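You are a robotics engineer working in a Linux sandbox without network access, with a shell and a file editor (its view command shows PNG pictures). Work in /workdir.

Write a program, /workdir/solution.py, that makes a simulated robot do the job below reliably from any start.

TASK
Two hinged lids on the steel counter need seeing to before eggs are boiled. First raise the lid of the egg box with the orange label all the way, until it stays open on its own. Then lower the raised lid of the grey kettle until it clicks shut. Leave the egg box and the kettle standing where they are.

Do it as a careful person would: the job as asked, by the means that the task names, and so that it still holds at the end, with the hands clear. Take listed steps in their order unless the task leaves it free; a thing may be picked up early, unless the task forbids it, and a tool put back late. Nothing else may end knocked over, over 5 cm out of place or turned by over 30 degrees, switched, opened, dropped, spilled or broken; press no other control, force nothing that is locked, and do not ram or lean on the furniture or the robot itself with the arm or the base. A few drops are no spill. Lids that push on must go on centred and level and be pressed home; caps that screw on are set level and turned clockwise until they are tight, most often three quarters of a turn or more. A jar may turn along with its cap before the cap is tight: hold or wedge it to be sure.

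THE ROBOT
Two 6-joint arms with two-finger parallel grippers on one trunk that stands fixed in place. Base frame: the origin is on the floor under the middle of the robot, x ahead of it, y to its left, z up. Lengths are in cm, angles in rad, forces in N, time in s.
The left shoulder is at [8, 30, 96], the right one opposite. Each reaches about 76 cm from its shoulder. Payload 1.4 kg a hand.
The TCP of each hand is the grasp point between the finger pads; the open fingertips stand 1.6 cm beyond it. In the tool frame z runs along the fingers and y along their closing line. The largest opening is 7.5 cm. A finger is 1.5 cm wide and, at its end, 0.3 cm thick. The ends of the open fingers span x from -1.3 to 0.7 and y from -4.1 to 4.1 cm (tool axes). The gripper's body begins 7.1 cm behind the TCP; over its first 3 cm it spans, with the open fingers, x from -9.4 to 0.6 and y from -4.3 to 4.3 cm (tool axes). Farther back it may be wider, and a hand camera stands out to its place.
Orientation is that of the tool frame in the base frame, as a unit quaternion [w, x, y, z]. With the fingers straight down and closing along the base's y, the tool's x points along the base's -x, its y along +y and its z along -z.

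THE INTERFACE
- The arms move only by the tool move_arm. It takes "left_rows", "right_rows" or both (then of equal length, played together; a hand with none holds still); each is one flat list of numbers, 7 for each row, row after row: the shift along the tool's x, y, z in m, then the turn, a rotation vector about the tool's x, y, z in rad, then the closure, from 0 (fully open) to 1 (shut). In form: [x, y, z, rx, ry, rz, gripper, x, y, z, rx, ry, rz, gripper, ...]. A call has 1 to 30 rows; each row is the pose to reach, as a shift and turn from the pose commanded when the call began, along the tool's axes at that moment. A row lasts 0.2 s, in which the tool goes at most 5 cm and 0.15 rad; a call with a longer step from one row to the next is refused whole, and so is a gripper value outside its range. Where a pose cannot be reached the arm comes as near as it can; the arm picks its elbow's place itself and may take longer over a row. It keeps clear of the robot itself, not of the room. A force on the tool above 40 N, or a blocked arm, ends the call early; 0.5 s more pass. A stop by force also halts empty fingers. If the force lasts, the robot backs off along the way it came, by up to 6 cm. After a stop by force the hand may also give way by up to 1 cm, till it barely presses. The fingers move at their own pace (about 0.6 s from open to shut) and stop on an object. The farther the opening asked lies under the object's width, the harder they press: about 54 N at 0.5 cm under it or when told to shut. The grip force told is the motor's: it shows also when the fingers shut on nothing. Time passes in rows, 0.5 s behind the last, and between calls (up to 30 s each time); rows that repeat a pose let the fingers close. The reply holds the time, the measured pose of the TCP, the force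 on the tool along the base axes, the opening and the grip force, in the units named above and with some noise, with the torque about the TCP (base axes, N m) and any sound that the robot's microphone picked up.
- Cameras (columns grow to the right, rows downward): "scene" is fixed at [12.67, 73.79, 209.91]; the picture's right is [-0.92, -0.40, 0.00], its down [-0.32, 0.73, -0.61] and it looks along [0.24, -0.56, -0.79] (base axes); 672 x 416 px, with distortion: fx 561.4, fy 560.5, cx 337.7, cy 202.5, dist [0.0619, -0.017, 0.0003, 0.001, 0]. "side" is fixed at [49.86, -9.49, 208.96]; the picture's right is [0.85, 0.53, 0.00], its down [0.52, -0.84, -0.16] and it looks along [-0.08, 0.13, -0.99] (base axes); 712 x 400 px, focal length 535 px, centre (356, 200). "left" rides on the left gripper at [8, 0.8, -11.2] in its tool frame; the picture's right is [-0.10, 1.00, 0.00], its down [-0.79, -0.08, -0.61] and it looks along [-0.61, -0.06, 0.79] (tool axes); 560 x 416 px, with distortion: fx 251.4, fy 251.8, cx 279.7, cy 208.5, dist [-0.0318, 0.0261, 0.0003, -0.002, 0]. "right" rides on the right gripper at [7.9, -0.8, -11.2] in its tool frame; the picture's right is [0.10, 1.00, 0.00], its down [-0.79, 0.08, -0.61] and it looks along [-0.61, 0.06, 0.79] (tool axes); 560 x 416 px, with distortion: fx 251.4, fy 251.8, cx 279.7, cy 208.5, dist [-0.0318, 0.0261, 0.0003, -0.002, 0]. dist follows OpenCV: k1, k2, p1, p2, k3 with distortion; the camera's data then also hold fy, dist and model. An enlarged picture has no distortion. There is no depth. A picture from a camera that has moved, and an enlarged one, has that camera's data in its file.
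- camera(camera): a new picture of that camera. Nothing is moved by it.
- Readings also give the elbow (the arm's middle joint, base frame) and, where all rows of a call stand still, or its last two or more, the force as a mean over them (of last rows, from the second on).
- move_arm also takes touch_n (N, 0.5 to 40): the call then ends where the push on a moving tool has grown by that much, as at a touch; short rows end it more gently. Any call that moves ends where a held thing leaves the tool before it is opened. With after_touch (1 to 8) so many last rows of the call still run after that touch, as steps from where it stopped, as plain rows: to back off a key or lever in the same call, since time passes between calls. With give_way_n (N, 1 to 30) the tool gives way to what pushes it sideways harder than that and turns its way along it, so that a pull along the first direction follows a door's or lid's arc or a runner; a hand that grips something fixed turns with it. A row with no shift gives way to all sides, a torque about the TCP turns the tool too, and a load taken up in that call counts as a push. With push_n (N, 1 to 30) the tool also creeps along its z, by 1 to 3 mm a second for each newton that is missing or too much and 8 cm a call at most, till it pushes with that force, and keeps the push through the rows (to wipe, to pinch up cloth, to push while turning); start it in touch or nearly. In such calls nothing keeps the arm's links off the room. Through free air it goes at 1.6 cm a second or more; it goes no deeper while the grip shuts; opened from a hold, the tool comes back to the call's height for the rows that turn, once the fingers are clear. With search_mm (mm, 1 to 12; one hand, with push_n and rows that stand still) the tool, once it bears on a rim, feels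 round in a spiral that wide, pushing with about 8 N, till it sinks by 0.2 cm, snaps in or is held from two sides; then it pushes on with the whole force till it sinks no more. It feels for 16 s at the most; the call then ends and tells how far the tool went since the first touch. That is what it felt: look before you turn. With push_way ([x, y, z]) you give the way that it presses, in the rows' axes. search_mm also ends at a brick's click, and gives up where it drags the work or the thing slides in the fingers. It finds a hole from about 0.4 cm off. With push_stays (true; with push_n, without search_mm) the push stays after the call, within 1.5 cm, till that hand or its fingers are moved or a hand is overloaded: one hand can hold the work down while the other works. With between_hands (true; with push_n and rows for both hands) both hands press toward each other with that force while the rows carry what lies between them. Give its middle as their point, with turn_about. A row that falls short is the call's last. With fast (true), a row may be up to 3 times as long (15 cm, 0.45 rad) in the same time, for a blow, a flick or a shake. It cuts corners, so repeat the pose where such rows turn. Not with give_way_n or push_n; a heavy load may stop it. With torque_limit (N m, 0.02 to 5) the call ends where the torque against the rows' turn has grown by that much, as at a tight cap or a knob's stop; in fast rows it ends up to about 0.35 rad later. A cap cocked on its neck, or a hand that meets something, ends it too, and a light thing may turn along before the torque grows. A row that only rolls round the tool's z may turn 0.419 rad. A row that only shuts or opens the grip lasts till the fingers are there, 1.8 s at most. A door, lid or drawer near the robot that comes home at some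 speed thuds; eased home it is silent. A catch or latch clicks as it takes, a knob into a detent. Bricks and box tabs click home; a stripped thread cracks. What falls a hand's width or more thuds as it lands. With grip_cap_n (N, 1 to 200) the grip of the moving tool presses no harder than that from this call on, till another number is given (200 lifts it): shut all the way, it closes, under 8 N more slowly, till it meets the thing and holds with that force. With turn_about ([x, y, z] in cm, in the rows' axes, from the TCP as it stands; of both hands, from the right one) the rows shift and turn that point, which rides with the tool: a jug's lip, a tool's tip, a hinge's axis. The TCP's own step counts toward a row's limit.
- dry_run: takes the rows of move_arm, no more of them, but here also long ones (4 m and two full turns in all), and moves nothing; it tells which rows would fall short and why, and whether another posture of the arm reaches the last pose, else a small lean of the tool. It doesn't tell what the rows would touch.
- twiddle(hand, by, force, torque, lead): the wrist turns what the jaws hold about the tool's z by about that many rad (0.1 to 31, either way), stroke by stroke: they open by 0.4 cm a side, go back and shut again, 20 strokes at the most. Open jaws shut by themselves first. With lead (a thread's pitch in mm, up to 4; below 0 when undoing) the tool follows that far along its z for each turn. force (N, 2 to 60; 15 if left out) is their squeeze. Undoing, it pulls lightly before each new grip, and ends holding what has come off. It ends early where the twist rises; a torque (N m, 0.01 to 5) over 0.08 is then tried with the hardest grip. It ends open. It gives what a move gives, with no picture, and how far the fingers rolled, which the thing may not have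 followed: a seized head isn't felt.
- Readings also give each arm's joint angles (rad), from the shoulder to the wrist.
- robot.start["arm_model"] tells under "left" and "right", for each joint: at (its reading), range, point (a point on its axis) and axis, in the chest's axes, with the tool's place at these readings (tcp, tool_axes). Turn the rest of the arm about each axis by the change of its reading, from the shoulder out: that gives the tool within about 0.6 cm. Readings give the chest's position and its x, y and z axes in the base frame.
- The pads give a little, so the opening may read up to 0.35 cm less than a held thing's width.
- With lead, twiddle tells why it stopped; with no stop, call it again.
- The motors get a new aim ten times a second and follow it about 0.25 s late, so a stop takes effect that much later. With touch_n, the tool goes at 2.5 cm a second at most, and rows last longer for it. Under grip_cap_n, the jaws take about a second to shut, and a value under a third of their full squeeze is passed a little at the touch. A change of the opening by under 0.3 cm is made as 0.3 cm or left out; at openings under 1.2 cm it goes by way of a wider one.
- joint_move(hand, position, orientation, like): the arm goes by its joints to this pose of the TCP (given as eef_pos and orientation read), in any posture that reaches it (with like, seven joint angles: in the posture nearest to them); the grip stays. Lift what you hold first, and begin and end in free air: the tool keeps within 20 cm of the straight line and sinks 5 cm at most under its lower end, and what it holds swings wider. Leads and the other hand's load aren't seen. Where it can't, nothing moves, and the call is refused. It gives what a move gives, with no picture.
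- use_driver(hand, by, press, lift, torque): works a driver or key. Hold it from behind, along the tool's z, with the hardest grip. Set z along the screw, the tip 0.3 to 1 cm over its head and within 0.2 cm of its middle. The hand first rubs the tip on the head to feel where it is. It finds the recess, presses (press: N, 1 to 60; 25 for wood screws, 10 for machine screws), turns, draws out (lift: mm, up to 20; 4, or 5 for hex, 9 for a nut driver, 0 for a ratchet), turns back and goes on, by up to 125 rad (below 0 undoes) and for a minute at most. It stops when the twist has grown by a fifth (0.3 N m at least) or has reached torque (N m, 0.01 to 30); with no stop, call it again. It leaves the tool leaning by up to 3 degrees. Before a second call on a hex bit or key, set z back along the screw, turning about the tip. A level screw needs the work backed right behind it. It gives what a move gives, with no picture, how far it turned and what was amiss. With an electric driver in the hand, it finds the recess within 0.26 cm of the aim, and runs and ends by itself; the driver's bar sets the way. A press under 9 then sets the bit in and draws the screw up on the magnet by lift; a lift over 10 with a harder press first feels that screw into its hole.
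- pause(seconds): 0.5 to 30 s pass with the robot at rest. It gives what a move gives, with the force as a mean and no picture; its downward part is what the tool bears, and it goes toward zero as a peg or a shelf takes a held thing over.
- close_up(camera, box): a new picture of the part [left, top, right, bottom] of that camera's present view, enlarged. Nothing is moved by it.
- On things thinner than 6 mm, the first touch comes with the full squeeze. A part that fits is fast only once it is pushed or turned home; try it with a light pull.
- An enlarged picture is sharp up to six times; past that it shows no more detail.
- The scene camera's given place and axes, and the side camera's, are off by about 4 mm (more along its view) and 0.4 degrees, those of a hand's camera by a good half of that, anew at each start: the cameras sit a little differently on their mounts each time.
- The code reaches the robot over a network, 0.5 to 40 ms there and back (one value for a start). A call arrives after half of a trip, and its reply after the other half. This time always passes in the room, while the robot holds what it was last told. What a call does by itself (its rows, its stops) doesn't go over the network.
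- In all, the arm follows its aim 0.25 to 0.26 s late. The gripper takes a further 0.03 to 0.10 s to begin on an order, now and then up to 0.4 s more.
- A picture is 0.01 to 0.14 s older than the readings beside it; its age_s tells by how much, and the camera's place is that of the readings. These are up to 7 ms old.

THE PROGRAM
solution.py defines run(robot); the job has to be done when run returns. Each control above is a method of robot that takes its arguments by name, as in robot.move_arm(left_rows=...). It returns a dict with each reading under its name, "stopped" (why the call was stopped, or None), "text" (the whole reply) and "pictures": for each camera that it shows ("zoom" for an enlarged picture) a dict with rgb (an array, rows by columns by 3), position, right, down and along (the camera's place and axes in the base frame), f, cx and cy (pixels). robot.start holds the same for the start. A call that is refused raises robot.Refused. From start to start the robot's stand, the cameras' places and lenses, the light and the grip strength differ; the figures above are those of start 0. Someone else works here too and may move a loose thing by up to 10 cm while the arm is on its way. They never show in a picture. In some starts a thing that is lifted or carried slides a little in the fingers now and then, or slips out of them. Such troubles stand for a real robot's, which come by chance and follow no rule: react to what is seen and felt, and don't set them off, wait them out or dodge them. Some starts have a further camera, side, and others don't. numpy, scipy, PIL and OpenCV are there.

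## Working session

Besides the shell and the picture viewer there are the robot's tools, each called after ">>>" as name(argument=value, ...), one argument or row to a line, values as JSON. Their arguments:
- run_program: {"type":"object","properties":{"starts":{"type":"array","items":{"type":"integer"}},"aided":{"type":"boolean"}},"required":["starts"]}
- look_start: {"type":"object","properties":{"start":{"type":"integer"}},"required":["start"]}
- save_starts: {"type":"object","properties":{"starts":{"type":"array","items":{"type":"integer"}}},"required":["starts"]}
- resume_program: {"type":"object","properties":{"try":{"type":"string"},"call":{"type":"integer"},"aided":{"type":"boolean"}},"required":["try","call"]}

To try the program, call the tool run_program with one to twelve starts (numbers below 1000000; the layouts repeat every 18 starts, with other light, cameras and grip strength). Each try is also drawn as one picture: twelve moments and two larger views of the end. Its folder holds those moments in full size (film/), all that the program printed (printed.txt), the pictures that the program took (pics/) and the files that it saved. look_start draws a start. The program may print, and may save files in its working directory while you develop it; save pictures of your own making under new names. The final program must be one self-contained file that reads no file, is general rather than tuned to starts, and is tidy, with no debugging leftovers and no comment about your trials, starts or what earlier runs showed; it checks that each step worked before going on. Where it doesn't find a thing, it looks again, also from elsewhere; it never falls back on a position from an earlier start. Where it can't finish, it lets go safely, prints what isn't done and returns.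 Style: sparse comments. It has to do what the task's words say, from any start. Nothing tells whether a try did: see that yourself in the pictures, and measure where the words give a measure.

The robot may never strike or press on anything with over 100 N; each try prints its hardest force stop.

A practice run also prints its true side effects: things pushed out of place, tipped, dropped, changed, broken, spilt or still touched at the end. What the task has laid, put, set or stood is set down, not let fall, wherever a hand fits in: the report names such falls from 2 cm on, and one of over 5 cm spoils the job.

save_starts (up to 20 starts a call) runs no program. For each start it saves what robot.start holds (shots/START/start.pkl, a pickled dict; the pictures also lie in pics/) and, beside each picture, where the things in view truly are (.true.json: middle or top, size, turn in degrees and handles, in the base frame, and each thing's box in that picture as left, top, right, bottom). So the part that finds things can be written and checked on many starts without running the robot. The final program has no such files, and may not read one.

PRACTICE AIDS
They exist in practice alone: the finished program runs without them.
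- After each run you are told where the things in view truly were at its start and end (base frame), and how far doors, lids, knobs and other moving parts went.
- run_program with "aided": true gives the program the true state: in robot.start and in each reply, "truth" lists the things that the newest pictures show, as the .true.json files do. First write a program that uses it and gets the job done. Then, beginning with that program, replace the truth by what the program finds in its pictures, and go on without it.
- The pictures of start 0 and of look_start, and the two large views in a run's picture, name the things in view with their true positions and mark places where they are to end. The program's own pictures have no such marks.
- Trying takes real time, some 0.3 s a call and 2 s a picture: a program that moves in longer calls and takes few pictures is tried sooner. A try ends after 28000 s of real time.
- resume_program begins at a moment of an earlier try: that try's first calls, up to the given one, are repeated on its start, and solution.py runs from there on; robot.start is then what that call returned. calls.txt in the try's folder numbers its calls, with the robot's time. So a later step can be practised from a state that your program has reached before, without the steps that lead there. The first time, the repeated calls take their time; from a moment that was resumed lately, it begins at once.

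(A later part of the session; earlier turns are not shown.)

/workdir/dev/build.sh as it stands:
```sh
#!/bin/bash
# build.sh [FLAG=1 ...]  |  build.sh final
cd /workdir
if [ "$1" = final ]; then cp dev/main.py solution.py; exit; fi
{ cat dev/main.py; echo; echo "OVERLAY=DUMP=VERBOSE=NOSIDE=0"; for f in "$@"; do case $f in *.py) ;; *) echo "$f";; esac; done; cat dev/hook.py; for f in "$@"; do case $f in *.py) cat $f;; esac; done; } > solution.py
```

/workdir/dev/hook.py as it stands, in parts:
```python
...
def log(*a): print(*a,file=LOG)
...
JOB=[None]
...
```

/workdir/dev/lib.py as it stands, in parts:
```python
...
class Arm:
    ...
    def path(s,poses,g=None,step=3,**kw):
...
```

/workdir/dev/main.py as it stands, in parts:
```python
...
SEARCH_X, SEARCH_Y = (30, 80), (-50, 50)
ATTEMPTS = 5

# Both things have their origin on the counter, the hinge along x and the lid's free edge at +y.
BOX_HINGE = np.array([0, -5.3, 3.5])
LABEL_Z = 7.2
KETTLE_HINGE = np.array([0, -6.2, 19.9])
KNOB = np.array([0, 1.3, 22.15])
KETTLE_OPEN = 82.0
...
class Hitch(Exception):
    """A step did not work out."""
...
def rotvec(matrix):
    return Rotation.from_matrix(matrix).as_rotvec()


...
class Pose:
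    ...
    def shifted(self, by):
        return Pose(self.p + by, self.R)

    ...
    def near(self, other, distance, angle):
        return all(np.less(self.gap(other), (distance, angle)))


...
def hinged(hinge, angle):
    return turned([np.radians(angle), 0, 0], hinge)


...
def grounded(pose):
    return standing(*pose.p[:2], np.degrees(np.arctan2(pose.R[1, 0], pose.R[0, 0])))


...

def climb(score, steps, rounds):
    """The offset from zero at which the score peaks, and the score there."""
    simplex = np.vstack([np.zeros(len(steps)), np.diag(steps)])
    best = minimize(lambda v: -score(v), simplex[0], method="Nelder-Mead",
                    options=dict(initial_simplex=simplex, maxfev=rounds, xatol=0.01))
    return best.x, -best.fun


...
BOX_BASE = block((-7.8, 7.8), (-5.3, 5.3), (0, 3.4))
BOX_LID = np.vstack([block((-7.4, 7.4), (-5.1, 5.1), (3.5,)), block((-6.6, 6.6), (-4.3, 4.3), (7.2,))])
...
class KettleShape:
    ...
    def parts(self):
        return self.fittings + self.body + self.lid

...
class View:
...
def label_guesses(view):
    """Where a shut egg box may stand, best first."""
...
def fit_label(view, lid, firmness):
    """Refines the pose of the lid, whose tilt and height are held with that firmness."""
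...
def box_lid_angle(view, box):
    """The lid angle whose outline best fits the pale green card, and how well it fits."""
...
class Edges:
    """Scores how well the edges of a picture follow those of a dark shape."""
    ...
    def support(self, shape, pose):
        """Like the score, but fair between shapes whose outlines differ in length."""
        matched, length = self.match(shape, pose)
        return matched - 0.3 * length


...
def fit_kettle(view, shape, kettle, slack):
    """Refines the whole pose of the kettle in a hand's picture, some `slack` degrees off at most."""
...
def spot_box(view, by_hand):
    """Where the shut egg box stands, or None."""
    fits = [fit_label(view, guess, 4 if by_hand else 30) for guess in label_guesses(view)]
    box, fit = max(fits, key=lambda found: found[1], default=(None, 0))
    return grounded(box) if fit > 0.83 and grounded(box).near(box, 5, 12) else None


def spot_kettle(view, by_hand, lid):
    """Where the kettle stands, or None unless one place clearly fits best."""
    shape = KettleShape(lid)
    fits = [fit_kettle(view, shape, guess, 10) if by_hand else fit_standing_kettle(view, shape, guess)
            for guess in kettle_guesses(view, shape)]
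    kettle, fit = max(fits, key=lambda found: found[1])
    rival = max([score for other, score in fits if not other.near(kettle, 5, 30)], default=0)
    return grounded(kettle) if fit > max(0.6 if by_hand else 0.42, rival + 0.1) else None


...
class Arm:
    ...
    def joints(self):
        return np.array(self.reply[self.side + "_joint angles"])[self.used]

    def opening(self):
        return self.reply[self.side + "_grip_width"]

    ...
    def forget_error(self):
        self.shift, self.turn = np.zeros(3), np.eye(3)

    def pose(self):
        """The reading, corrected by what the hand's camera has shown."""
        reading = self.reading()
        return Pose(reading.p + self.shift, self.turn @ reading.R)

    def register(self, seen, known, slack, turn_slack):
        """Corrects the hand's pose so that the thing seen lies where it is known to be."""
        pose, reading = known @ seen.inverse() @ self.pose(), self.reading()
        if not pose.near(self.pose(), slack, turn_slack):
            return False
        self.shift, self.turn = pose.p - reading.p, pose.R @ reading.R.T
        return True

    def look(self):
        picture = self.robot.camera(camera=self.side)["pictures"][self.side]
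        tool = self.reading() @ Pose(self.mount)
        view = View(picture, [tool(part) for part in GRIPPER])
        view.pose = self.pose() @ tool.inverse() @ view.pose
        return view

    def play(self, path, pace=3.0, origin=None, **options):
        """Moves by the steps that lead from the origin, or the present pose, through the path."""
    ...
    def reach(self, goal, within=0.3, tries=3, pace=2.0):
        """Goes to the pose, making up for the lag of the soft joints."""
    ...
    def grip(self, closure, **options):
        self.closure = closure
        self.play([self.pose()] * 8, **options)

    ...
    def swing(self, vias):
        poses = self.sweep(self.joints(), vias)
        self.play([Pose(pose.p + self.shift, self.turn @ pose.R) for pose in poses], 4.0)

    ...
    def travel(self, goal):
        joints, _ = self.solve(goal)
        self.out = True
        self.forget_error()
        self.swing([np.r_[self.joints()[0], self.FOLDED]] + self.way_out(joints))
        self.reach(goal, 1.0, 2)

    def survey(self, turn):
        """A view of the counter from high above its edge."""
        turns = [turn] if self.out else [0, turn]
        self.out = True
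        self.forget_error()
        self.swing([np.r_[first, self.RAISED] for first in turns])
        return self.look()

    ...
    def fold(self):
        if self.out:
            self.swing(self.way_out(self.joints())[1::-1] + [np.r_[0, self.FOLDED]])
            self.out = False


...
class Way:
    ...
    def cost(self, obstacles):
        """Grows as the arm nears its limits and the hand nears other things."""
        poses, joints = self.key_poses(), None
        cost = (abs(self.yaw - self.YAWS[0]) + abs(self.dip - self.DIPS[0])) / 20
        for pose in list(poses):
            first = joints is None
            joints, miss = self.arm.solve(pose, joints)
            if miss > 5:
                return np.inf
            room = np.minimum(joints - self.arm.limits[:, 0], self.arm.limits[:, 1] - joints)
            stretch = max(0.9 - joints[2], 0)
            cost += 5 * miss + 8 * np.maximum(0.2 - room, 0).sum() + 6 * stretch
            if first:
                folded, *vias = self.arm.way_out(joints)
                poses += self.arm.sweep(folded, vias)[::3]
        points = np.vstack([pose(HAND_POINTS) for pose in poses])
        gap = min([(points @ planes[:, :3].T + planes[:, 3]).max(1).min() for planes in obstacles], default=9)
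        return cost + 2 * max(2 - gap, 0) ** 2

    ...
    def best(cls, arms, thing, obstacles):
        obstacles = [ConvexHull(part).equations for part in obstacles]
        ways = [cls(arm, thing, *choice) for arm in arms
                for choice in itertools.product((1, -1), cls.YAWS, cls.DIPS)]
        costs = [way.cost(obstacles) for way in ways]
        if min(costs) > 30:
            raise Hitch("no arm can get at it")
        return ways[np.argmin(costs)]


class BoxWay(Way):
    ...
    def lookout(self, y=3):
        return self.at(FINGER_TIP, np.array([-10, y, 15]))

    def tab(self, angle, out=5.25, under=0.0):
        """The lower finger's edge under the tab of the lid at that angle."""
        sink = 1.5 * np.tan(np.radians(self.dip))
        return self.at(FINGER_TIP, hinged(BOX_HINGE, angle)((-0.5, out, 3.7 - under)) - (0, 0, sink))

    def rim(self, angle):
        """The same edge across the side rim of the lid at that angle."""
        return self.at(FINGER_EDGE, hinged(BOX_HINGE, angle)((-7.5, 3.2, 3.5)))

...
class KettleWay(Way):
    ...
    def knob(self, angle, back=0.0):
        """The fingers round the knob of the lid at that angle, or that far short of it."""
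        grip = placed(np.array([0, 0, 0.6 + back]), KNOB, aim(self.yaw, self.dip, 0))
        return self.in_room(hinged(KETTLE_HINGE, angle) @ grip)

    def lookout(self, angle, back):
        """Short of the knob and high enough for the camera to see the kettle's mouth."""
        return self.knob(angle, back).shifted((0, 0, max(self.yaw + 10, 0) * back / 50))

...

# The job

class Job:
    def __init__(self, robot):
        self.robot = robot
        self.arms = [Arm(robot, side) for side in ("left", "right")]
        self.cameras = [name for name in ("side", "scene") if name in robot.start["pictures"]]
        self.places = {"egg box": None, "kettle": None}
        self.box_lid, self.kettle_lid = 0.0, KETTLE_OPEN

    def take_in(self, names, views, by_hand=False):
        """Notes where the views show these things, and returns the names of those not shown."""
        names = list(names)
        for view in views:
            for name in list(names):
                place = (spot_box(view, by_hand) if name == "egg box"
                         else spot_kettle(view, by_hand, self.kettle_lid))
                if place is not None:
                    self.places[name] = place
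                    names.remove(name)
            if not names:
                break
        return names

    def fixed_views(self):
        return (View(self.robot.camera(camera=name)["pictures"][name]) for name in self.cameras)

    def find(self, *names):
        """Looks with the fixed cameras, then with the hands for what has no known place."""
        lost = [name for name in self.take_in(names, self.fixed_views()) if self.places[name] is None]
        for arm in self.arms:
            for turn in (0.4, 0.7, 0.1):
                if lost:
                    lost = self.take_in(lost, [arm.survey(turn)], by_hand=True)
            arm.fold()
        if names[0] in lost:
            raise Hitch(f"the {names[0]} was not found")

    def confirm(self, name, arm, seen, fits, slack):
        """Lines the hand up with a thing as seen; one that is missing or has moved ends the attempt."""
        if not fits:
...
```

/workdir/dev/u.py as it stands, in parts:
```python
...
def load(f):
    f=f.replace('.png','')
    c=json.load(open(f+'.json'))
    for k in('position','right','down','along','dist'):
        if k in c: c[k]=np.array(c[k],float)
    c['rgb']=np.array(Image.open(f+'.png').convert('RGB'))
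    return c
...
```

```bash
cd /workdir && python3 - <<'E'
s=open('dev/main.py').read()
i=s.index("# The job")
s=s[:i]+'''# The job

class Job:
    def __init__(self, robot):
        self.robot = robot
        self.arms = [Arm(robot, side) for side in ("left", "right")]
        self.cameras = [name for name in ("side", "scene") if name in robot.start["pictures"]]
        self.places = {BOX: None, KETTLE: None}
        self.lost = {BOX, KETTLE}
        self.box_lid, self.kettle_lid = 0.0, KETTLE_OPEN

    def fixed_views(self):
        return (View(self.robot.camera(camera=name)["pictures"][name]) for name in self.cameras)

    def take_in(self, names, views, by_hand=False):
        """Notes where the views show these things."""
        names = set(names)
        for view in views:
            for name in sorted(names):
                place = spot_box(view, by_hand) if name == BOX else spot_kettle(view, by_hand, self.kettle_lid)
                if place is not None:
                    self.places[name] = place
                    self.lost.discard(name)
                    names.discard(name)
            if not names:
                break

    def find(self, *names):
        """Looks with the fixed cameras, then with the hands for what is still lost."""
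        self.take_in(names, self.fixed_views())
        for arm in self.arms:
            for turn in (0.4, 0.7, 0.1):
                if self.lost.intersection(names):
                    self.take_in(self.lost.intersection(names), [arm.survey(turn)], by_hand=True)
            arm.fold()
            arm.forget_error()
        if self.places[names[0]] is None:
            raise Hitch(f"the {names[0]} was not found")

    def confirm(self, name, arm, seen, fits, slack):
        """Lines the hand up with a thing as seen; one that is missing or has moved ends the attempt."""
        if not fits:
            self.lost.add(name)
            raise Hitch(f"the {name} is not where it was")
        if not arm.register(seen, self.places[name], slack, 15):
            self.places[name] = grounded(seen)
            raise Hitch(f"the {name} has moved")

    def check_unmoved(self, name):
        before = self.places[name]
        self.take_in([name], self.fixed_views())
        if before is not None and not before.near(self.places[name], 3.5, 20):
            raise Hitch(f"the {name} has moved")

    def track_box(self, arm, slack, lifted_to=0):
        """Lines the hand up with the label, whose tilt gives the angle of a lid once lifted."""
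        box, view = self.places[BOX], arm.look()
        guesses = [box @ hinged(BOX_HINGE, angle) for angle in {self.box_lid, lifted_to}]
        lid, fit = best_fit(fit_label(view, guess, 1) for guess in guesses)
        if fit < 0.9:
            lid, fit = best_fit([(lid, fit)] + [fit_label(view, guess, 1) for guess in label_guesses(view)])
        if fit > 0.85 and (lifted_to or self.box_lid):
            angle = np.degrees(rotvec(box.R.T @ lid.R)[0])
            self.box_lid = angle if angle > 3 else 0.0
        self.confirm(BOX, arm, lid @ hinged(BOX_HINGE, -self.box_lid), fit > 0.85, slack)

    def lift_tab(self, way):
        """Sets a finger under the tab and lifts until the lid is at 60 degrees or stays behind."""
        arm = way.arm
        for out, under, within, pace in ((7.2, -4, 0.4, 1.5), (6.8, 0.8, 0.2, 0.8), (5.8, 0.8, 0.15, 0.25)):
            arm.reach(way.tab(self.box_lid, out, under), within, 3, pace)
            self.track_box(arm, 2.0)
        goal = self.box_lid
        for out, under in ((5.5, 0.8), (5.35, 0.7), (5.3, 0.35), (5.25, 0)):
            arm.play([way.tab(goal, out, under)], 0.15)
        for step in (2, 3, 4, 4, 4, 4):
            if goal < 58 and self.box_lid > goal - 7:
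                for _ in range(4):
                    goal += step
                    arm.play([way.tab(goal)], 0.2)
                self.track_box(arm, 2.0, goal)
        arm.play([way.tab(goal, 7.0, 1.0)], 0.5)

    def push_rim(self, way):
        """Carries the half raised lid over by its side rim."""
        arm, start = way.arm, self.box_lid - 15
        arm.reach(way.rim(start), 0.4)
        self.box_lid = BOX_OPEN
        for angles in np.array_split(np.linspace(start, BOX_OPEN - 12, 13)[1:], 3):
            arm.play([way.rim(angle) for angle in angles], 1.0)
            arm.reach(way.rim(angles[-1]), 0.4, 2)
        arm.play([arm.pose().shifted((0, 0, 5))], 2.0)

    def box_is_open(self, way):
        """Looks at the lid with the hand off it. Past 115 degrees it only rests fully open."""
        way.arm.reach(way.lookout(-7), 0.8, 2)
        angle, fit = 0, 0.0
        for view in itertools.chain([way.arm.look()], self.fixed_views()):
            angle, fit = best_fit([(angle, fit), box_lid_angle(view, self.places[BOX])])
            if fit > 0.65:
                break
        if fit < 0.4:
            raise Hitch("the lid of the egg box could not be made out")
        self.box_lid = BOX_OPEN if angle >= 115 else float(angle)
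        return self.box_lid == BOX_OPEN

    def open_box(self):
        if not self.box_lid:
            self.find(BOX, KETTLE)
        kettle = self.places[KETTLE]
        obstacles = [kettle(part) for part in KettleShape(KETTLE_OPEN).parts()] if kettle else []
        way = BoxWay.best(self.arms, self.places[BOX], obstacles)
        way.arm.travel(way.lookout())
        self.check_unmoved(KETTLE)
        if self.box_lid == BOX_OPEN:
            if self.box_is_open(way):
                return
            way.arm.reach(way.lookout(), 0.8, 2)
        if self.box_lid < 75:
            self.track_box(way.arm, 4.5)
        for _ in range(3):
            if self.box_lid < 50:
                self.lift_tab(way)
        if self.box_lid < 50:
            raise Hitch("the finger lost the tab of the lid")
        self.push_rim(way)
        if not self.box_is_open(way):
            raise Hitch("the lid of the egg box did not stay open")

    def track_kettle(self, arm, slack):
        """Lines the hand up with the kettle and measures the angle of its lid."""
        view = arm.look()
        edges = Edges(view, 0.7, 1.2)
        fits = [(shape, *fit_kettle(view, shape, self.places[KETTLE], 3 * slack))
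                for shape in (KettleShape(0), KettleShape(KETTLE_OPEN))]
        _, seen, fit = max(fits, key=lambda found: edges.support(*found[:2]))
        self.confirm(KETTLE, arm, seen, fit > 0.5, slack)
        self.kettle_lid = max(range(0, 90, 2), key=lambda lid: edges.support(KettleShape(lid), seen))

    def take_knob(self, way):
        arm = way.arm
        arm.reach(way.lookout(self.kettle_lid, 13), 2.0, 1)
        for back in (8, 4):
            angle = self.kettle_lid
            arm.reach(way.lookout(angle, back), 0.3, 3, 1.0)
            self.track_kettle(arm, 2.5)
            if abs(self.kettle_lid - angle) > 10:
                raise Hitch("the lid of the kettle has moved")
        arm.reach(way.knob(self.kettle_lid), 0.2, 3, 0.5)
        arm.clicked = False
        arm.grip(1.0, grip_cap_n=4)
        if arm.opening() < 1.2:
            raise Hitch("the fingers missed the knob")

    def lower_knob(self, way):
        """Follows the lid's arc until it clicks. Steps from the measured pose would drag the kettle."""
        arm, angle = way.arm, self.kettle_lid
        for lower in (min(angle, 10), 2, -2, -6, -10):
            if lower < angle and not arm.clicked:
                arc = np.linspace(angle, lower, int((angle - lower) / 3) + 2)
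                arm.play([way.knob(a) for a in arc[1:]], 0.5, way.knob(angle))
                angle = lower
        self.kettle_lid = 0
        arm.grip(0.0)
        arm.play([way.knob(0, 4).shifted((0, 0, 0.3)), way.lookout(0, 11)], 1.0)

    def shut_kettle(self):
        self.find(KETTLE)
        box = self.places[BOX]
        obstacles = [box(BOX_BASE), (box @ hinged(BOX_HINGE, BOX_OPEN))(BOX_LID)]
        way = KettleWay.best(self.arms, self.places[KETTLE], obstacles)
        way.arm.travel(way.lookout(self.kettle_lid, 13))
        self.track_kettle(way.arm, 4.5)
        if self.kettle_lid > 2:
            self.take_knob(way)
            self.lower_knob(way)
            self.track_kettle(way.arm, 3.5)
            if self.kettle_lid > (6 if way.arm.clicked else 2):
                raise Hitch("the lid of the kettle is not shut")

    def clear_hands(self, back_off):
        for arm in self.arms:
            for _ in range(3):
                try:
                    if arm.out and back_off:
                        arm.back_off()
                    arm.fold()
                    break
                except (Hitch, self.robot.Refused) as hitch:
                    print(f"While clearing the hands: {hitch}")
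                    back_off = True

    def attempt(self, step):
        """Runs a step until it works out, and tells whether it did."""
        for _ in range(ATTEMPTS):
            try:
                step()
                self.clear_hands(back_off=False)
                return True
            except (Hitch, self.robot.Refused) as hitch:
                print(f"Backing off: {hitch}.")
                self.clear_hands(back_off=True)
        return False


def run(robot):
    job = Job(robot)
    if not job.attempt(job.open_box):
        print("Not done: the egg box is not open and the kettle is not shut.")
    elif not job.attempt(job.shut_kettle):
        print("Not done: the kettle is not shut.")
    else:
        print("Done: the egg box is open and the kettle is shut.")
'''
def rep(a,b):
    global s
    assert s.count(a)==1,(a,s.count(a))
    s=s.replace(a,b)
rep('''ATTEMPTS = 5
''','''ATTEMPTS = 6
BOX, KETTLE = "egg box", "kettle"
''')
rep('''LABEL_Z = 7.2
''','''BOX_OPEN = 150.0
LABEL_Z = 7.2
''')
rep('''        self.out = True
        self.forget_error()
        self.swing([np.r_[self.joints()[0]''','''        self.out = True
        self.swing([np.r_[self.joints()[0]''')
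rep('''def climb(score''','''def best_fit(fits):
    return max(fits, key=lambda found: found[1], default=(None, 0.0))


def climb(score''')
rep('''    fits = [fit_label(view, guess, 4 if by_hand else 30) for guess in label_guesses(view)]
    box, fit = max(fits, key=lambda found: found[1], default=(None, 0))
''','''    box, fit = best_fit(fit_label(view, guess, 4 if by_hand else 30) for guess in label_guesses(view))
''')
rep('''    kettle, fit = max(fits, key=lambda found: found[1])
''','''    kettle, fit = best_fit(fits)
''')
rep("if min(costs) > 30:","if min(costs) > 40:")
open('dev/main.py','w').write(s)
E
cat > dev/x5.py <<'E'
# fault injection
FIRED=set()
def once(tag):
    if tag in FIRED: return False
    FIRED.add(tag);log('INJECT',tag);return True
_find=Job.find
def find(self,*names):
    _find(self,*names)
    n=names[0]
    if once('move'+n):
        d=(3,-8,0) if n==BOX else (4,8,0)
        self.places[n]=self.places[n].shifted(d)
Job.find=find
_tb=Job.track_box
def tb(self,*a):
    _tb(self,*a)
    if self.box_lid>15 and once('tab'): raise Hitch('injected')
Job.track_box=tb
_pl=Arm.play
def pl(self,path,pace=3.0,origin=None,**k):
    if origin is not None and once('knob'):
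        _pl(self,path[:len(path)//3],pace,origin,**k);raise Hitch('injected')
    _pl(self,path,pace,origin,**k)
    if JOB[0].box_lid==BOX_OPEN and once('rim'): raise Hitch('injected')
Arm.play=pl
E
dev/build.sh VERBOSE=1 OVERLAY=1 dev/x5.py
```

```text
(no output)
```

>>> run_program(
  starts=[10,11,15],
  aided=true,
)

```text
start 10: the program ran to its end; ended at 237 s after 139 calls; force stops 0; side effects: none; picture: runs/023_start10/film.png
truly, at the start (base frame, cm): egg box lid middle [58.0, -17.0, 96.9], turned to -0.0 degrees (shut 0.0, open 150.0); kettle lid middle [60.1, 6.7, 116.6], turned to 81.8 degrees (shut 0.0, open 82.0); egg box middle [58.0, -17.0, 92.7], turned -180.0 degrees; kettle switch middle [50.3, 6.5, 93.2], turned to 0.0 degrees (shut 0.0, open 14.0); kettle middle [60.0, 8.9, 100.8], turned -90.0 degrees; mixer bowl middle [64.0, 50.2, 101.2], turned -90.0 degrees; stand mixer beater middle [64.0, 52.0, 102.7], turned to 0.0 degrees (shut 0.0, open 180.0); top sink unit drawer middle [62.5, -2.0, 78.7], slid to 0.0 (shut 0.0, open 47.5); sponge middle [75.0, -35.0, 92.6]
truly, at the end (base frame, cm): egg box lid middle [58.0, -28.1, 95.1], turned to 150.0 degrees (shut 0.0, open 150.0); kettle lid middle [60.1, 11.6, 110.9], turned to -0.0 degrees (shut 0.0, open 82.0); egg middle [52.9, -19.4, 94.1], turned 120.0 degrees; egg middle [53.0, -14.5, 94.1], turned 60.0 degrees; kettle switch middle [50.4, 6.4, 93.2], turned to 0.0 degrees (shut 0.0, open 14.0); egg middle [58.0, -19.5, 94.1], turned 1.0 degrees; egg box middle [58.0, -17.0, 92.7], turned 180.0 degrees; egg middle [58.1, -14.5, 94.1], turned -60.0 degrees; kettle middle [60.1, 8.8, 100.8], turned -90.0 degrees; egg middle [63.1, -19.5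, 94.1], turned -120.0 degrees; egg middle [63.1, -14.6, 94.1], turned -179.0 degrees; mixer bowl middle [64.0, 50.2, 101.2], turned -90.0 degrees; stand mixer beater middle [64.0, 52.0, 102.7], turned to 0.0 degrees (shut 0.0, open 180.0)
truly, parts that move: egg box lid turns from 0 (shut) to 150 (open) degrees: -0 at the start, -0 to 150 on the way, 150 at the end; kettle lid turns from 0 (shut) to 82 (open) degrees: 81.8 at the start, -0 to 81.8 on the way, -0 at the end; kettle switch turns from 0 (shut) to 14 (open) degrees: 0 at the start, 0 to 0 on the way, 0 at the end; stand mixer beater turns from 0 (shut) to 180 (open) degrees: 0 at the start, 0 to 0 on the way, 0 at the end; top sink unit drawer slides from 0 (shut) to 475 (open) mm: 0 at the start, 0 to 0 on the way, 0 at the end; second sink unit drawer slides from 0 (shut) to 475 (open) mm: 0 at the start, 0 to 0 on the way, 0 at the end
Backing off: the egg box is not where it was.
Backing off: injected.
Backing off: injected.
Backing off: the kettle has moved.
Backing off: injected.
Done: the egg box is open and the kettle is shut.

start 11: the program ran to its end; ended at 239 s after 138 calls; force stops 0; side effects: none; picture: runs/023_start11/film.png
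truly, at the start (base frame, cm): egg box lid middle [53.0, -17.0, 96.9], turned to -0.0 degrees (shut 0.0, open 150.0); kettle lid middle [55.1, 6.7, 116.6], turned to 81.8 degrees (shut 0.0, open 82.0); kettle switch middle [45.3, 6.5, 93.2], turned to 0.0 degrees (shut 0.0, open 14.0); kettle middle [55.0, 8.9, 100.8], turned -90.0 degrees; mixer bowl middle [59.0, 50.2, 101.2], turned -90.0 degrees; stand mixer beater middle [59.0, 52.0, 102.7], turned to 0.0 degrees (shut 0.0, open 180.0); egg box middle [53.0, -17.0, 92.7], turned -180.0 degrees; stand mixer head middle [67.1, 52.0, 118.2], turned to -0.0 degrees (shut 0.0, open 50.0)
truly, at the end (base frame, cm): egg box lid middle [53.1, -28.2, 95.1], turned to 150.0 degrees (shut 0.0, open 150.0); kettle lid middle [55.1, 11.7, 110.9], turned to -0.0 degrees (shut 0.0, open 82.0); egg middle [47.9, -19.6, 94.1], turned 121.0 degrees; egg middle [47.9, -14.6, 94.1], turned 61.0 degrees; egg middle [53.0, -19.6, 94.1], turned 2.0 degrees; kettle switch middle [45.3, 6.4, 93.2], turned to 0.0 degrees (shut 0.0, open 14.0); egg box middle [53.0, -17.1, 92.7], turned -179.0 degrees; egg middle [53.0, -14.6, 94.1], turned -59.0 degrees; egg middle [58.1, -19.5, 94.1], turned -119.0 degrees; kettle middle [55.0, 8.9, 100.8], turned -90.0 degrees; egg middle [58.0, -14.6, 94.1], turned -178.0 degrees; mixer bowl middle [59.0, 50.2, 101.2], turned -90.0 degrees; stand mixer beater middle [59.0, 52.0, 102.7], turned to 0.0 degrees (shut 0.0, open 180.0)
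truly, parts that move: egg box lid turns from 0 (shut) to 150 (open) degrees: -0 at the start, -0 to 150 on the way, 150 at the end; kettle lid turns from 0 (shut) to 82 (open) degrees: 81.8 at the start, -0 to 81.8 on the way, -0 at the end; kettle switch turns from 0 (shut) to 14 (open) degrees: 0 at the start, 0 to 0 on the way, 0 at the end; stand mixer beater turns from 0 (shut) to 180 (open) degrees: 0 at the start, 0 to 0 on the way, 0 at the end; stand mixer head turns from 0 (shut) to 50 (open) degrees: -0 at the start, -0 to -0 on the way, -0 at the end; top sink unit drawer slides from 0 (shut) to 475 (open) mm: 0 at the start, 0 to 0 on the way, 0 at the end; second sink unit drawer slides from 0 (shut) to 475 (open) mm: 0 at the start, 0 to 0 on the way, 0 at the end; stand mixer speed dial turns from 0 (shut) to 120 (open) degrees: 0 at the start, 0 to 0 on the way, 0 at the end
Backing off: the egg box is not where it was.
Backing off: injected.
Backing off: injected.
Backing off: the kettle is not where it was.
Backing off: injected.
Done: the egg box is open and the kettle is shut.

start 15: the program ran to its end; ended at 238 s after 137 calls; force stops 0; side effects: none; picture: runs/023_start15/film.png
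truly, at the start (base frame, cm): egg box lid middle [53.0, -17.0, 96.9], turned to -0.0 degrees (shut 0.0, open 150.0); kettle lid middle [55.1, 6.7, 116.6], turned to 81.8 degrees (shut 0.0, open 82.0); kettle switch middle [45.3, 6.5, 93.2], turned to 0.0 degrees (shut 0.0, open 14.0); kettle middle [55.0, 8.9, 100.8], turned -90.0 degrees; mixer bowl middle [59.0, 50.2, 101.2], turned -90.0 degrees; stand mixer beater middle [59.0, 52.0, 102.7], turned to 0.0 degrees (shut 0.0, open 180.0); egg box middle [53.0, -17.0, 92.7], turned -180.0 degrees; stand mixer head middle [67.1, 52.0, 118.2], turned to -0.0 degrees (shut 0.0, open 50.0)
truly, at the end (base frame, cm): egg box lid middle [53.0, -28.2, 95.1], turned to 150.0 degrees (shut 0.0, open 150.0); kettle lid middle [55.1, 11.7, 110.9], turned to -0.0 degrees (shut 0.0, open 82.0); egg middle [47.9, -19.5, 94.1], turned 120.0 degrees; egg middle [48.0, -14.5, 94.1], turned 60.0 degrees; egg middle [53.0, -19.5, 94.1], turned 1.0 degrees; egg box middle [53.1, -17.0, 92.7], turned 180.0 degrees; kettle switch middle [45.3, 6.4, 93.2], turned to 0.0 degrees (shut 0.0, open 14.0); egg middle [53.1, -14.5, 94.1], turned -60.0 degrees; egg middle [58.1, -19.6, 94.1], turned -120.0 degrees; kettle middle [55.0, 8.9, 100.8], turned -90.0 degrees; egg middle [58.1, -14.6, 94.1], turned -179.0 degrees; mixer bowl middle [59.0, 50.2, 101.2], turned -90.0 degrees; stand mixer beater middle [59.0, 52.0, 102.7], turned to 0.0 degrees (shut 0.0, open 180.0)
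truly, parts that move: egg box lid turns from 0 (shut) to 150 (open) degrees: -0 at the start, -0 to 150 on the way, 150 at the end; kettle lid turns from 0 (shut) to 82 (open) degrees: 81.8 at the start, -0 to 81.9 on the way, -0 at the end; kettle switch turns from 0 (shut) to 14 (open) degrees: 0 at the start, 0 to 0 on the way, 0 at the end; stand mixer beater turns from 0 (shut) to 180 (open) degrees: 0 at the start, 0 to 0 on the way, 0 at the end; stand mixer head turns from 0 (shut) to 50 (open) degrees: -0 at the start, -0 to -0 on the way, -0 at the end; top sink unit drawer slides from 0 (shut) to 475 (open) mm: 0 at the start, 0 to 0 on the way, 0 at the end; second sink unit drawer slides from 0 (shut) to 475 (open) mm: 0 at the start, 0 to 0 on the way, 0 at the end; stand mixer speed dial turns from 0 (shut) to 120 (open) degrees: 0 at the start, 0 to 0 on the way, 0 at the end
Backing off: the egg box is not where it was.
Backing off: injected.
Backing off: injected.
Backing off: the kettle is not where it was.
Backing off: injected.
Done: the egg box is open and the kettle is shut.
```

```bash
cd /workdir && cat > dev/brief.sh <<'E'
#!/bin/bash
grep -v "play.* None \[\]\|fit_kettle" $1/log.txt | sed 's/ d \[.*tip/ tip/; s/egg box \[/B[/; s/kettle \[/K[/; s/, 92.7//; s/, 100.8//; s/ t0//g; s/err .* F \[[^]]*\]//' | cut -c1-190
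E
chmod +x dev/brief.sh; dev/brief.sh runs/023_start10
```

```text
mount [array([-0.18, -0.11,  0.2 ]), array([ 0.24, -0.25,  0.31])] ['side', 'scene']
take_in ('egg box', 'kettle') {} missing None {'egg box': [58.0, -17.3, 0.2], 'kettle': [59.9, 11.9, 0.5]}  | B[58.0, -17.0] y-180.0 lid -0.0 | K[60.0, 8.9] y-90.0 lid 81.8
INJECT moveegg box
way BoxWay right 1 -3 25 cost 0.4
take_in ['kettle'] {} missing None {'egg box': [61.0, -25.3, 0.2], 'kettle': [59.9, 11.9, 0.5]}  | B[58.0, -17.0] y-180.0 lid -0.0 | K[60.0, 8.9] y-90.0 lid 81.8
HITCH the egg box is not where it was  | B[58.0, -17.0] y-180.0 lid -0.0 | K[60.0, 8.9] y-90.0 lid 81.8
take_in ('egg box', 'kettle') {} missing None {'egg box': [58.0, -17.3, 0.2], 'kettle': [59.9, 12.0, 0.7]}  | B[58.0, -17.0] y-180.0 lid -0.0 | K[60.0, 8.9] y-90.0 lid 81.8
way BoxWay right 1 -3 25 cost 0.6
take_in ['kettle'] {} missing None {'egg box': [58.0, -17.3, 0.2], 'kettle': [59.9, 11.9, 0.6]}  | B[58.0, -17.0] y-180.0 lid -0.0 | K[60.0, 8.9] y-90.0 lid 81.8
  reg True ncc 0.98 lid 0.0 tip [-10.56   2.69  14.82]  | B[58.0, -17.0] y-180.0 lid -0.0 | K[60.0, 8.9] y-90.0 lid 81.8
  reg True ncc 0.98 lid 0.0 tip [-0.53  7.26  7.01]  | B[58.0, -17.0] y-180.0 lid -0.0 | K[60.0, 8.9] y-90.0 lid 81.8
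  reg True ncc 0.97 lid 0.0 tip [-0.29  6.76  2.29]  | B[58.0, -17.0] y-180.0 lid -0.0 | K[60.0, 8.9] y-90.0 lid 81.8
  reg True ncc 0.97 lid 0.0 tip [-0.57  5.72  1.94]  | B[58.0, -17.0] y-180.0 lid -0.0 | K[60.0, 8.9] y-90.0 lid 81.8
  reg True ncc 0.98 lid 6.8 tip [-0.47  5.24  4.34]  | B[58.0, -17.0] y180.0 lid 6.9 | K[60.0, 8.9] y-90.0 lid 81.8
  reg True ncc 0.98 lid 19.3 tip [-0.57  4.61  6.64]  | B[58.0, -17.0] y180.0 lid 19.6 | K[60.0, 8.9] y-90.0 lid 81.8
INJECT tab
HITCH injected  | B[58.0, -17.0] y180.0 lid 19.6 | K[60.0, 8.9] y-90.0 lid 81.8
      play t53.9  click []  | B[58.0, -17.0] y180.0 lid -0.0 | K[60.0, 8.9] y-90.0 lid 81.8
way BoxWay right 1 -3 25 cost 0.6
take_in ['kettle'] {} missing None {'egg box': [58.0, -17.3, 0.2], 'kettle': [59.9, 11.9, 0.5]}  | B[58.0, -17.0] y180.0 lid -0.0 | K[60.0, 8.9] y-90.0 lid 81.8
  reg True ncc 0.98 lid 0.0 tip [-10.64   2.82  14.52]  | B[58.0, -17.0] y180.0 lid -0.0 | K[60.0, 8.9] y-90.0 lid 81.8
  reg True ncc 0.98 lid 0.0 tip [-0.2   7.35  6.94]  | B[58.0, -17.0] y180.0 lid -0.0 | K[60.0, 8.9] y-90.0 lid 81.8
  reg True ncc 0.97 lid 0.0 tip [-0.43  6.65  2.31]  | B[58.0, -17.0] y180.0 lid -0.0 | K[60.0, 8.9] y-90.0 lid 81.8
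  reg True ncc 0.97 lid 0.0 tip [-0.64  5.78  1.84]  | B[58.0, -17.0] y180.0 lid -0.0 | K[60.0, 8.9] y-90.0 lid 81.8
  reg True ncc 0.98 lid 7.7 tip [-0.44  5.2   4.49]  | B[58.0, -17.0] y180.0 lid 7.7 | K[60.0, 8.9] y-90.0 lid 81.8
  reg True ncc 0.98 lid 19.6 tip [-0.42  4.56  6.62]  | B[58.0, -17.0] y180.0 lid 19.8 | K[60.0, 8.9] y-90.0 lid 81.8
  reg True ncc 0.98 lid 36.1 tip [-0.49  3.12  9.4 ]  | B[58.0, -17.0] y180.0 lid 36.4 | K[60.0, 8.9] y-90.0 lid 81.8
  reg True ncc 0.99 lid 51.3 tip [-0.47  1.03 11.41]  | B[58.0, -17.0] y180.0 lid 51.7 | K[60.0, 8.9] y-90.0 lid 81.8
  reg True ncc 0.98 lid 67.5 tip [-0.43 -1.54 12.67]  | B[58.0, -17.0] y180.0 lid 68.2 | K[60.0, 8.9] y-90.0 lid 81.8
INJECT rim
HITCH injected  | B[58.0, -17.0] y180.0 lid 80.6 | K[60.0, 8.9] y-90.0 lid 81.8
way BoxWay right 1 -3 25 cost 0.6
take_in ['kettle'] {} missing None {'egg box': [58.0, -17.3, 0.2], 'kettle': [59.9, 11.9, 0.5]}  | B[58.0, -17.0] y180.0 lid 85.1 | K[60.0, 8.9] y-90.0 lid 81.8
  box_lid_angle (np.int64(80), np.float32(0.71920806))  | B[58.0, -17.0] y180.0 lid 85.1 | K[60.0, 8.9] y-90.0 lid 81.8
  box_lid_angle (np.int64(145), np.float32(0.7809527))  | B[58.0, -17.0] y180.0 lid 150.0 | K[60.0, 8.9] y-90.0 lid 81.8
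take_in ('kettle',) {} missing None {'egg box': [58.0, -17.3, 0.2], 'kettle': [59.9, 11.9, 0.5]}  | B[58.0, -17.0] y180.0 lid 150.0 | K[60.0, 8.9] y-90.0 lid 81.8
INJECT movekettle
way KettleWay left 1 -10 12 cost 0.6
  reg False ncc 0.00 lid 150.0 tip [-13.31  -9.78  30.36]  | B[58.0, -17.0] y180.0 lid 150.0 | K[60.0, 8.9] y-90.0 lid 81.8
HITCH the kettle has moved  | B[58.0, -17.0] y180.0 lid 150.0 | K[60.0, 8.9] y-90.0 lid 81.8
take_in ('kettle',) {} missing None {'egg box': [58.0, -17.3, 0.2], 'kettle': [59.9, 11.9, 0.5]}  | B[58.0, -17.0] y180.0 lid 150.0 | K[60.0, 8.9] y-90.0 lid 81.8
way KettleWay left 1 -10 5 cost 0.7
  reg True ncc 0.00 lid 150.0 tip [-15.84  -9.5   30.75]  | B[58.0, -17.0] y180.0 lid 150.0 | K[60.0, 8.9] y-90.0 lid 81.8
  kettle_lid 82
  reg True ncc 0.00 lid 150.0 tip [-7.74 -7.11 29.47]  | B[58.0, -17.0] y180.0 lid 150.0 | K[60.0, 8.9] y-90.0 lid 81.8
  kettle_lid 82
  reg True ncc 0.00 lid 150.0 tip [-4.27 -8.02 28.35]  | B[58.0, -17.0] y180.0 lid 150.0 | K[60.0, 8.9] y-90.0 lid 81.8
  kettle_lid 82
INJECT knob
HITCH injected  | B[58.0, -17.0] y180.0 lid 150.0 | K[60.1, 8.8] y-90.0 lid 61.5
      play t208.2  click []  | B[58.0, -17.0] y180.0 lid 150.0 | K[60.1, 8.8] y-90.0 lid -0.0
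take_in ('kettle',) {} missing None {'egg box': [58.0, -17.3, 0.2], 'kettle': [59.9, 11.9, 1.0]}  | B[58.0, -17.0] y180.0 lid 150.0 | K[60.1, 8.8] y-90.0 lid -0.0
way KettleWay left 1 -10 5 cost 0.8
  reg True ncc 0.00 lid 150.0 tip [-15.09  -7.17  30.11]  | B[58.0, -17.0] y180.0 lid 150.0 | K[60.1, 8.8] y-90.0 lid -0.0
  kettle_lid 0
```

```bash
cd /workdir && awk 'length>108{print FILENAME": "FNR": "length}' dev/main.py; python3 -m pyflakes dev/main.py 2>&1 | head; python3 - <<'E'
import re,ast,pickle,glob
s=open('dev/main.py').read()
t=ast.parse(s)
names=[n.name for n in ast.walk(t) if isinstance(n,(ast.FunctionDef,ast.ClassDef))]+[x.id for n in t.body if isinstance(n,ast.Assign) for tg in n.targets for x in ast.walk(tg) if isinstance(x,ast.Name)]
print([n for n in names if len(re.findall(r'\b'+n+r'\b',s))<2], len(s.splitlines()))
print({tuple(round(v) for v in pickle.load(open(f,'rb'))['chest position']) for f in glob.glob('shots/*/start.pkl')})
E
grep -n '#\|"""' dev/main.py | cut -c1-150
```

```text
dev/main.py: 356: 112
dev/main.py: 644: 110
dev/main.py: 717: 111
python3.13: No module named pyflakes
['run', '__call__', '__matmul__'] 910
{(0, 0, 96)}
1:"""Raises the lid of the egg box, then lowers the lid of the kettle until it clicks.
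4:"""
20:# Both things have their origin on the counter, the hinge along x and the lid's free edge at +y.
28:# Points on the straight edge of one open finger, in the tool frame.
34:    """A step did not work out."""
37:# Geometry
97:    """The tool pose of orientation R that puts the tool's point at the given place."""
102:    """A tool orientation; at roll 0 the camera hangs under the fingers."""
111:    """The offset from zero at which the score peaks, and the score there."""
118:# Shapes, each a list of convex parts given by their corners
179:        """The parts from back to front as seen from the eye, each with its darkness."""
189:# Pictures
244:    """The indices (yaw, x, y) of the highest scores that lie apart."""
253:# Seeing the egg box
261:    """How orange the print is at these places on the lid."""
272:    """Where a shut egg box may stand, best first."""
291:    """Refines the pose of the lid, whose tilt and height are held with that firmness."""
322:    """The lid angle whose outline best fits the pale green card, and how well it fits."""
336:# Seeing the kettle
339:    """Scores how well the edges of a picture follow those of a dark shape."""
356:        """The length of outline that is matched at each shift of up to `reach` pixels, and its whole length."""
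377:        """Like the score, but fair between shapes whose outlines differ in length."""
383:    """Where the kettle may stand, from a sweep over the counter in tiles."""
411:    """Refines the whole pose of the kettle in a hand's picture, some `slack` degrees off at most."""
438:    """How far the open fingertips show from where the camera's data put them, in tool axes."""
448:    """Where the shut egg box stands, or None."""
454:    """Where the kettle stands, or None unless one place clearly fits best."""
463:# The arms
466:    # Postures of all joints but the first, which turns the arm about the vertical.
485:        """The tool's pose at these joint angles, and its Jacobian."""
495:        """The joint angles that come nearest to the pose, and what they miss it by."""
522:        """The reading, corrected by what the hand's camera has shown."""
527:        """Corrects the hand's pose so that the thing seen lies where it is known to be."""
542:        """Moves by the steps that lead from the origin, or the present pose, through the path."""
559:        """Goes to the pose, making up for the lag of the soft joints."""
573:        """The tool's poses as the joints go through these angles."""
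586:        """The postures from the folded arm to these joint angles."""
596:        """A view of the counter from high above its edge."""
604:        """Lets go and backs out along the fingers, rising clear of low things."""
616:# Ways to come at the lids
619:    """Tool poses for one arm that comes in along a thing's hinge, from one end or the other."""
629:        """Grows as the arm nears its limits and the hand nears other things."""
668:        """The lower finger's edge under the tab of the lid at that angle."""
673:        """The same edge across the side rim of the lid at that angle."""
685:        """The fingers round the knob of the lid at that angle, or that far short of it."""
690:        """Short of the knob and high enough for the camera to see the kettle's mouth."""
698:# The job
713:        """Notes where the views show these things."""
726:        """Looks with the fixed cameras, then with the hands for what is still lost."""
738:        """Lines the hand up with a thing as seen; one that is missing or has moved ends the attempt."""
753:        """Lines the hand up with the label, whose tilt gives the angle of a lid once lifted."""
765:        """Sets a finger under the tab and lifts until the lid is at 60 degrees or stays behind."""
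782:        """Carries the half raised lid over by its side rim."""
792:        """Looks at the lid with the hand off it. Past 115 degrees it only rests fully open."""
828:        """Lines the hand up with the kettle and measures the angle of its lid."""
853:        """Follows the lid's arc until it clicks. Steps from the measured pose would drag the kettle."""
891:        """Runs a step until it works out, and tells whether it did."""
```

```bash
cd /workdir && python3 - <<'E'
s=open('dev/main.py').read()
def rep(a,b):
    global s
    assert s.count(a)==1,(a,s.count(a))
    s=s.replace(a,b)
rep('"""The length of outline that is matched at each shift of up to `reach` pixels, and its whole length."""','"""The length of outline matched at each shift of up to `reach` pixels, and its whole length."""')
rep('''        gap = min([(points @ planes[:, :3].T + planes[:, 3]).max(1).min() for planes in obstacles], default=9)
        return cost + 2 * max(2 - gap, 0) ** 2''','''        gaps = [(points @ planes[:, :3].T + planes[:, 3]).max(1).min() for planes in obstacles]
        return cost + 2 * (2 - min([2, *gaps])) ** 2''')
rep('''                place = spot_box(view, by_hand) if name == BOX else spot_kettle(view, by_hand, self.kettle_lid)
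''','''                place = (spot_box(view, by_hand) if name == BOX
                         else spot_kettle(view, by_hand, self.kettle_lid))
''')
rep('"""Follows the lid\'s arc until it clicks. Steps from the measured pose would drag the kettle."""','"""Follows the lid\'s arc until it clicks, uncorrected so that the arm yields to the hinge."""')
open('dev/main.py','w').write(s)
E
dev/build.sh final; python3 -c "import solution"; md5sum solution.py
```

```text
fd2e821d1d52e6f0a14482591402972d  solution.py
```

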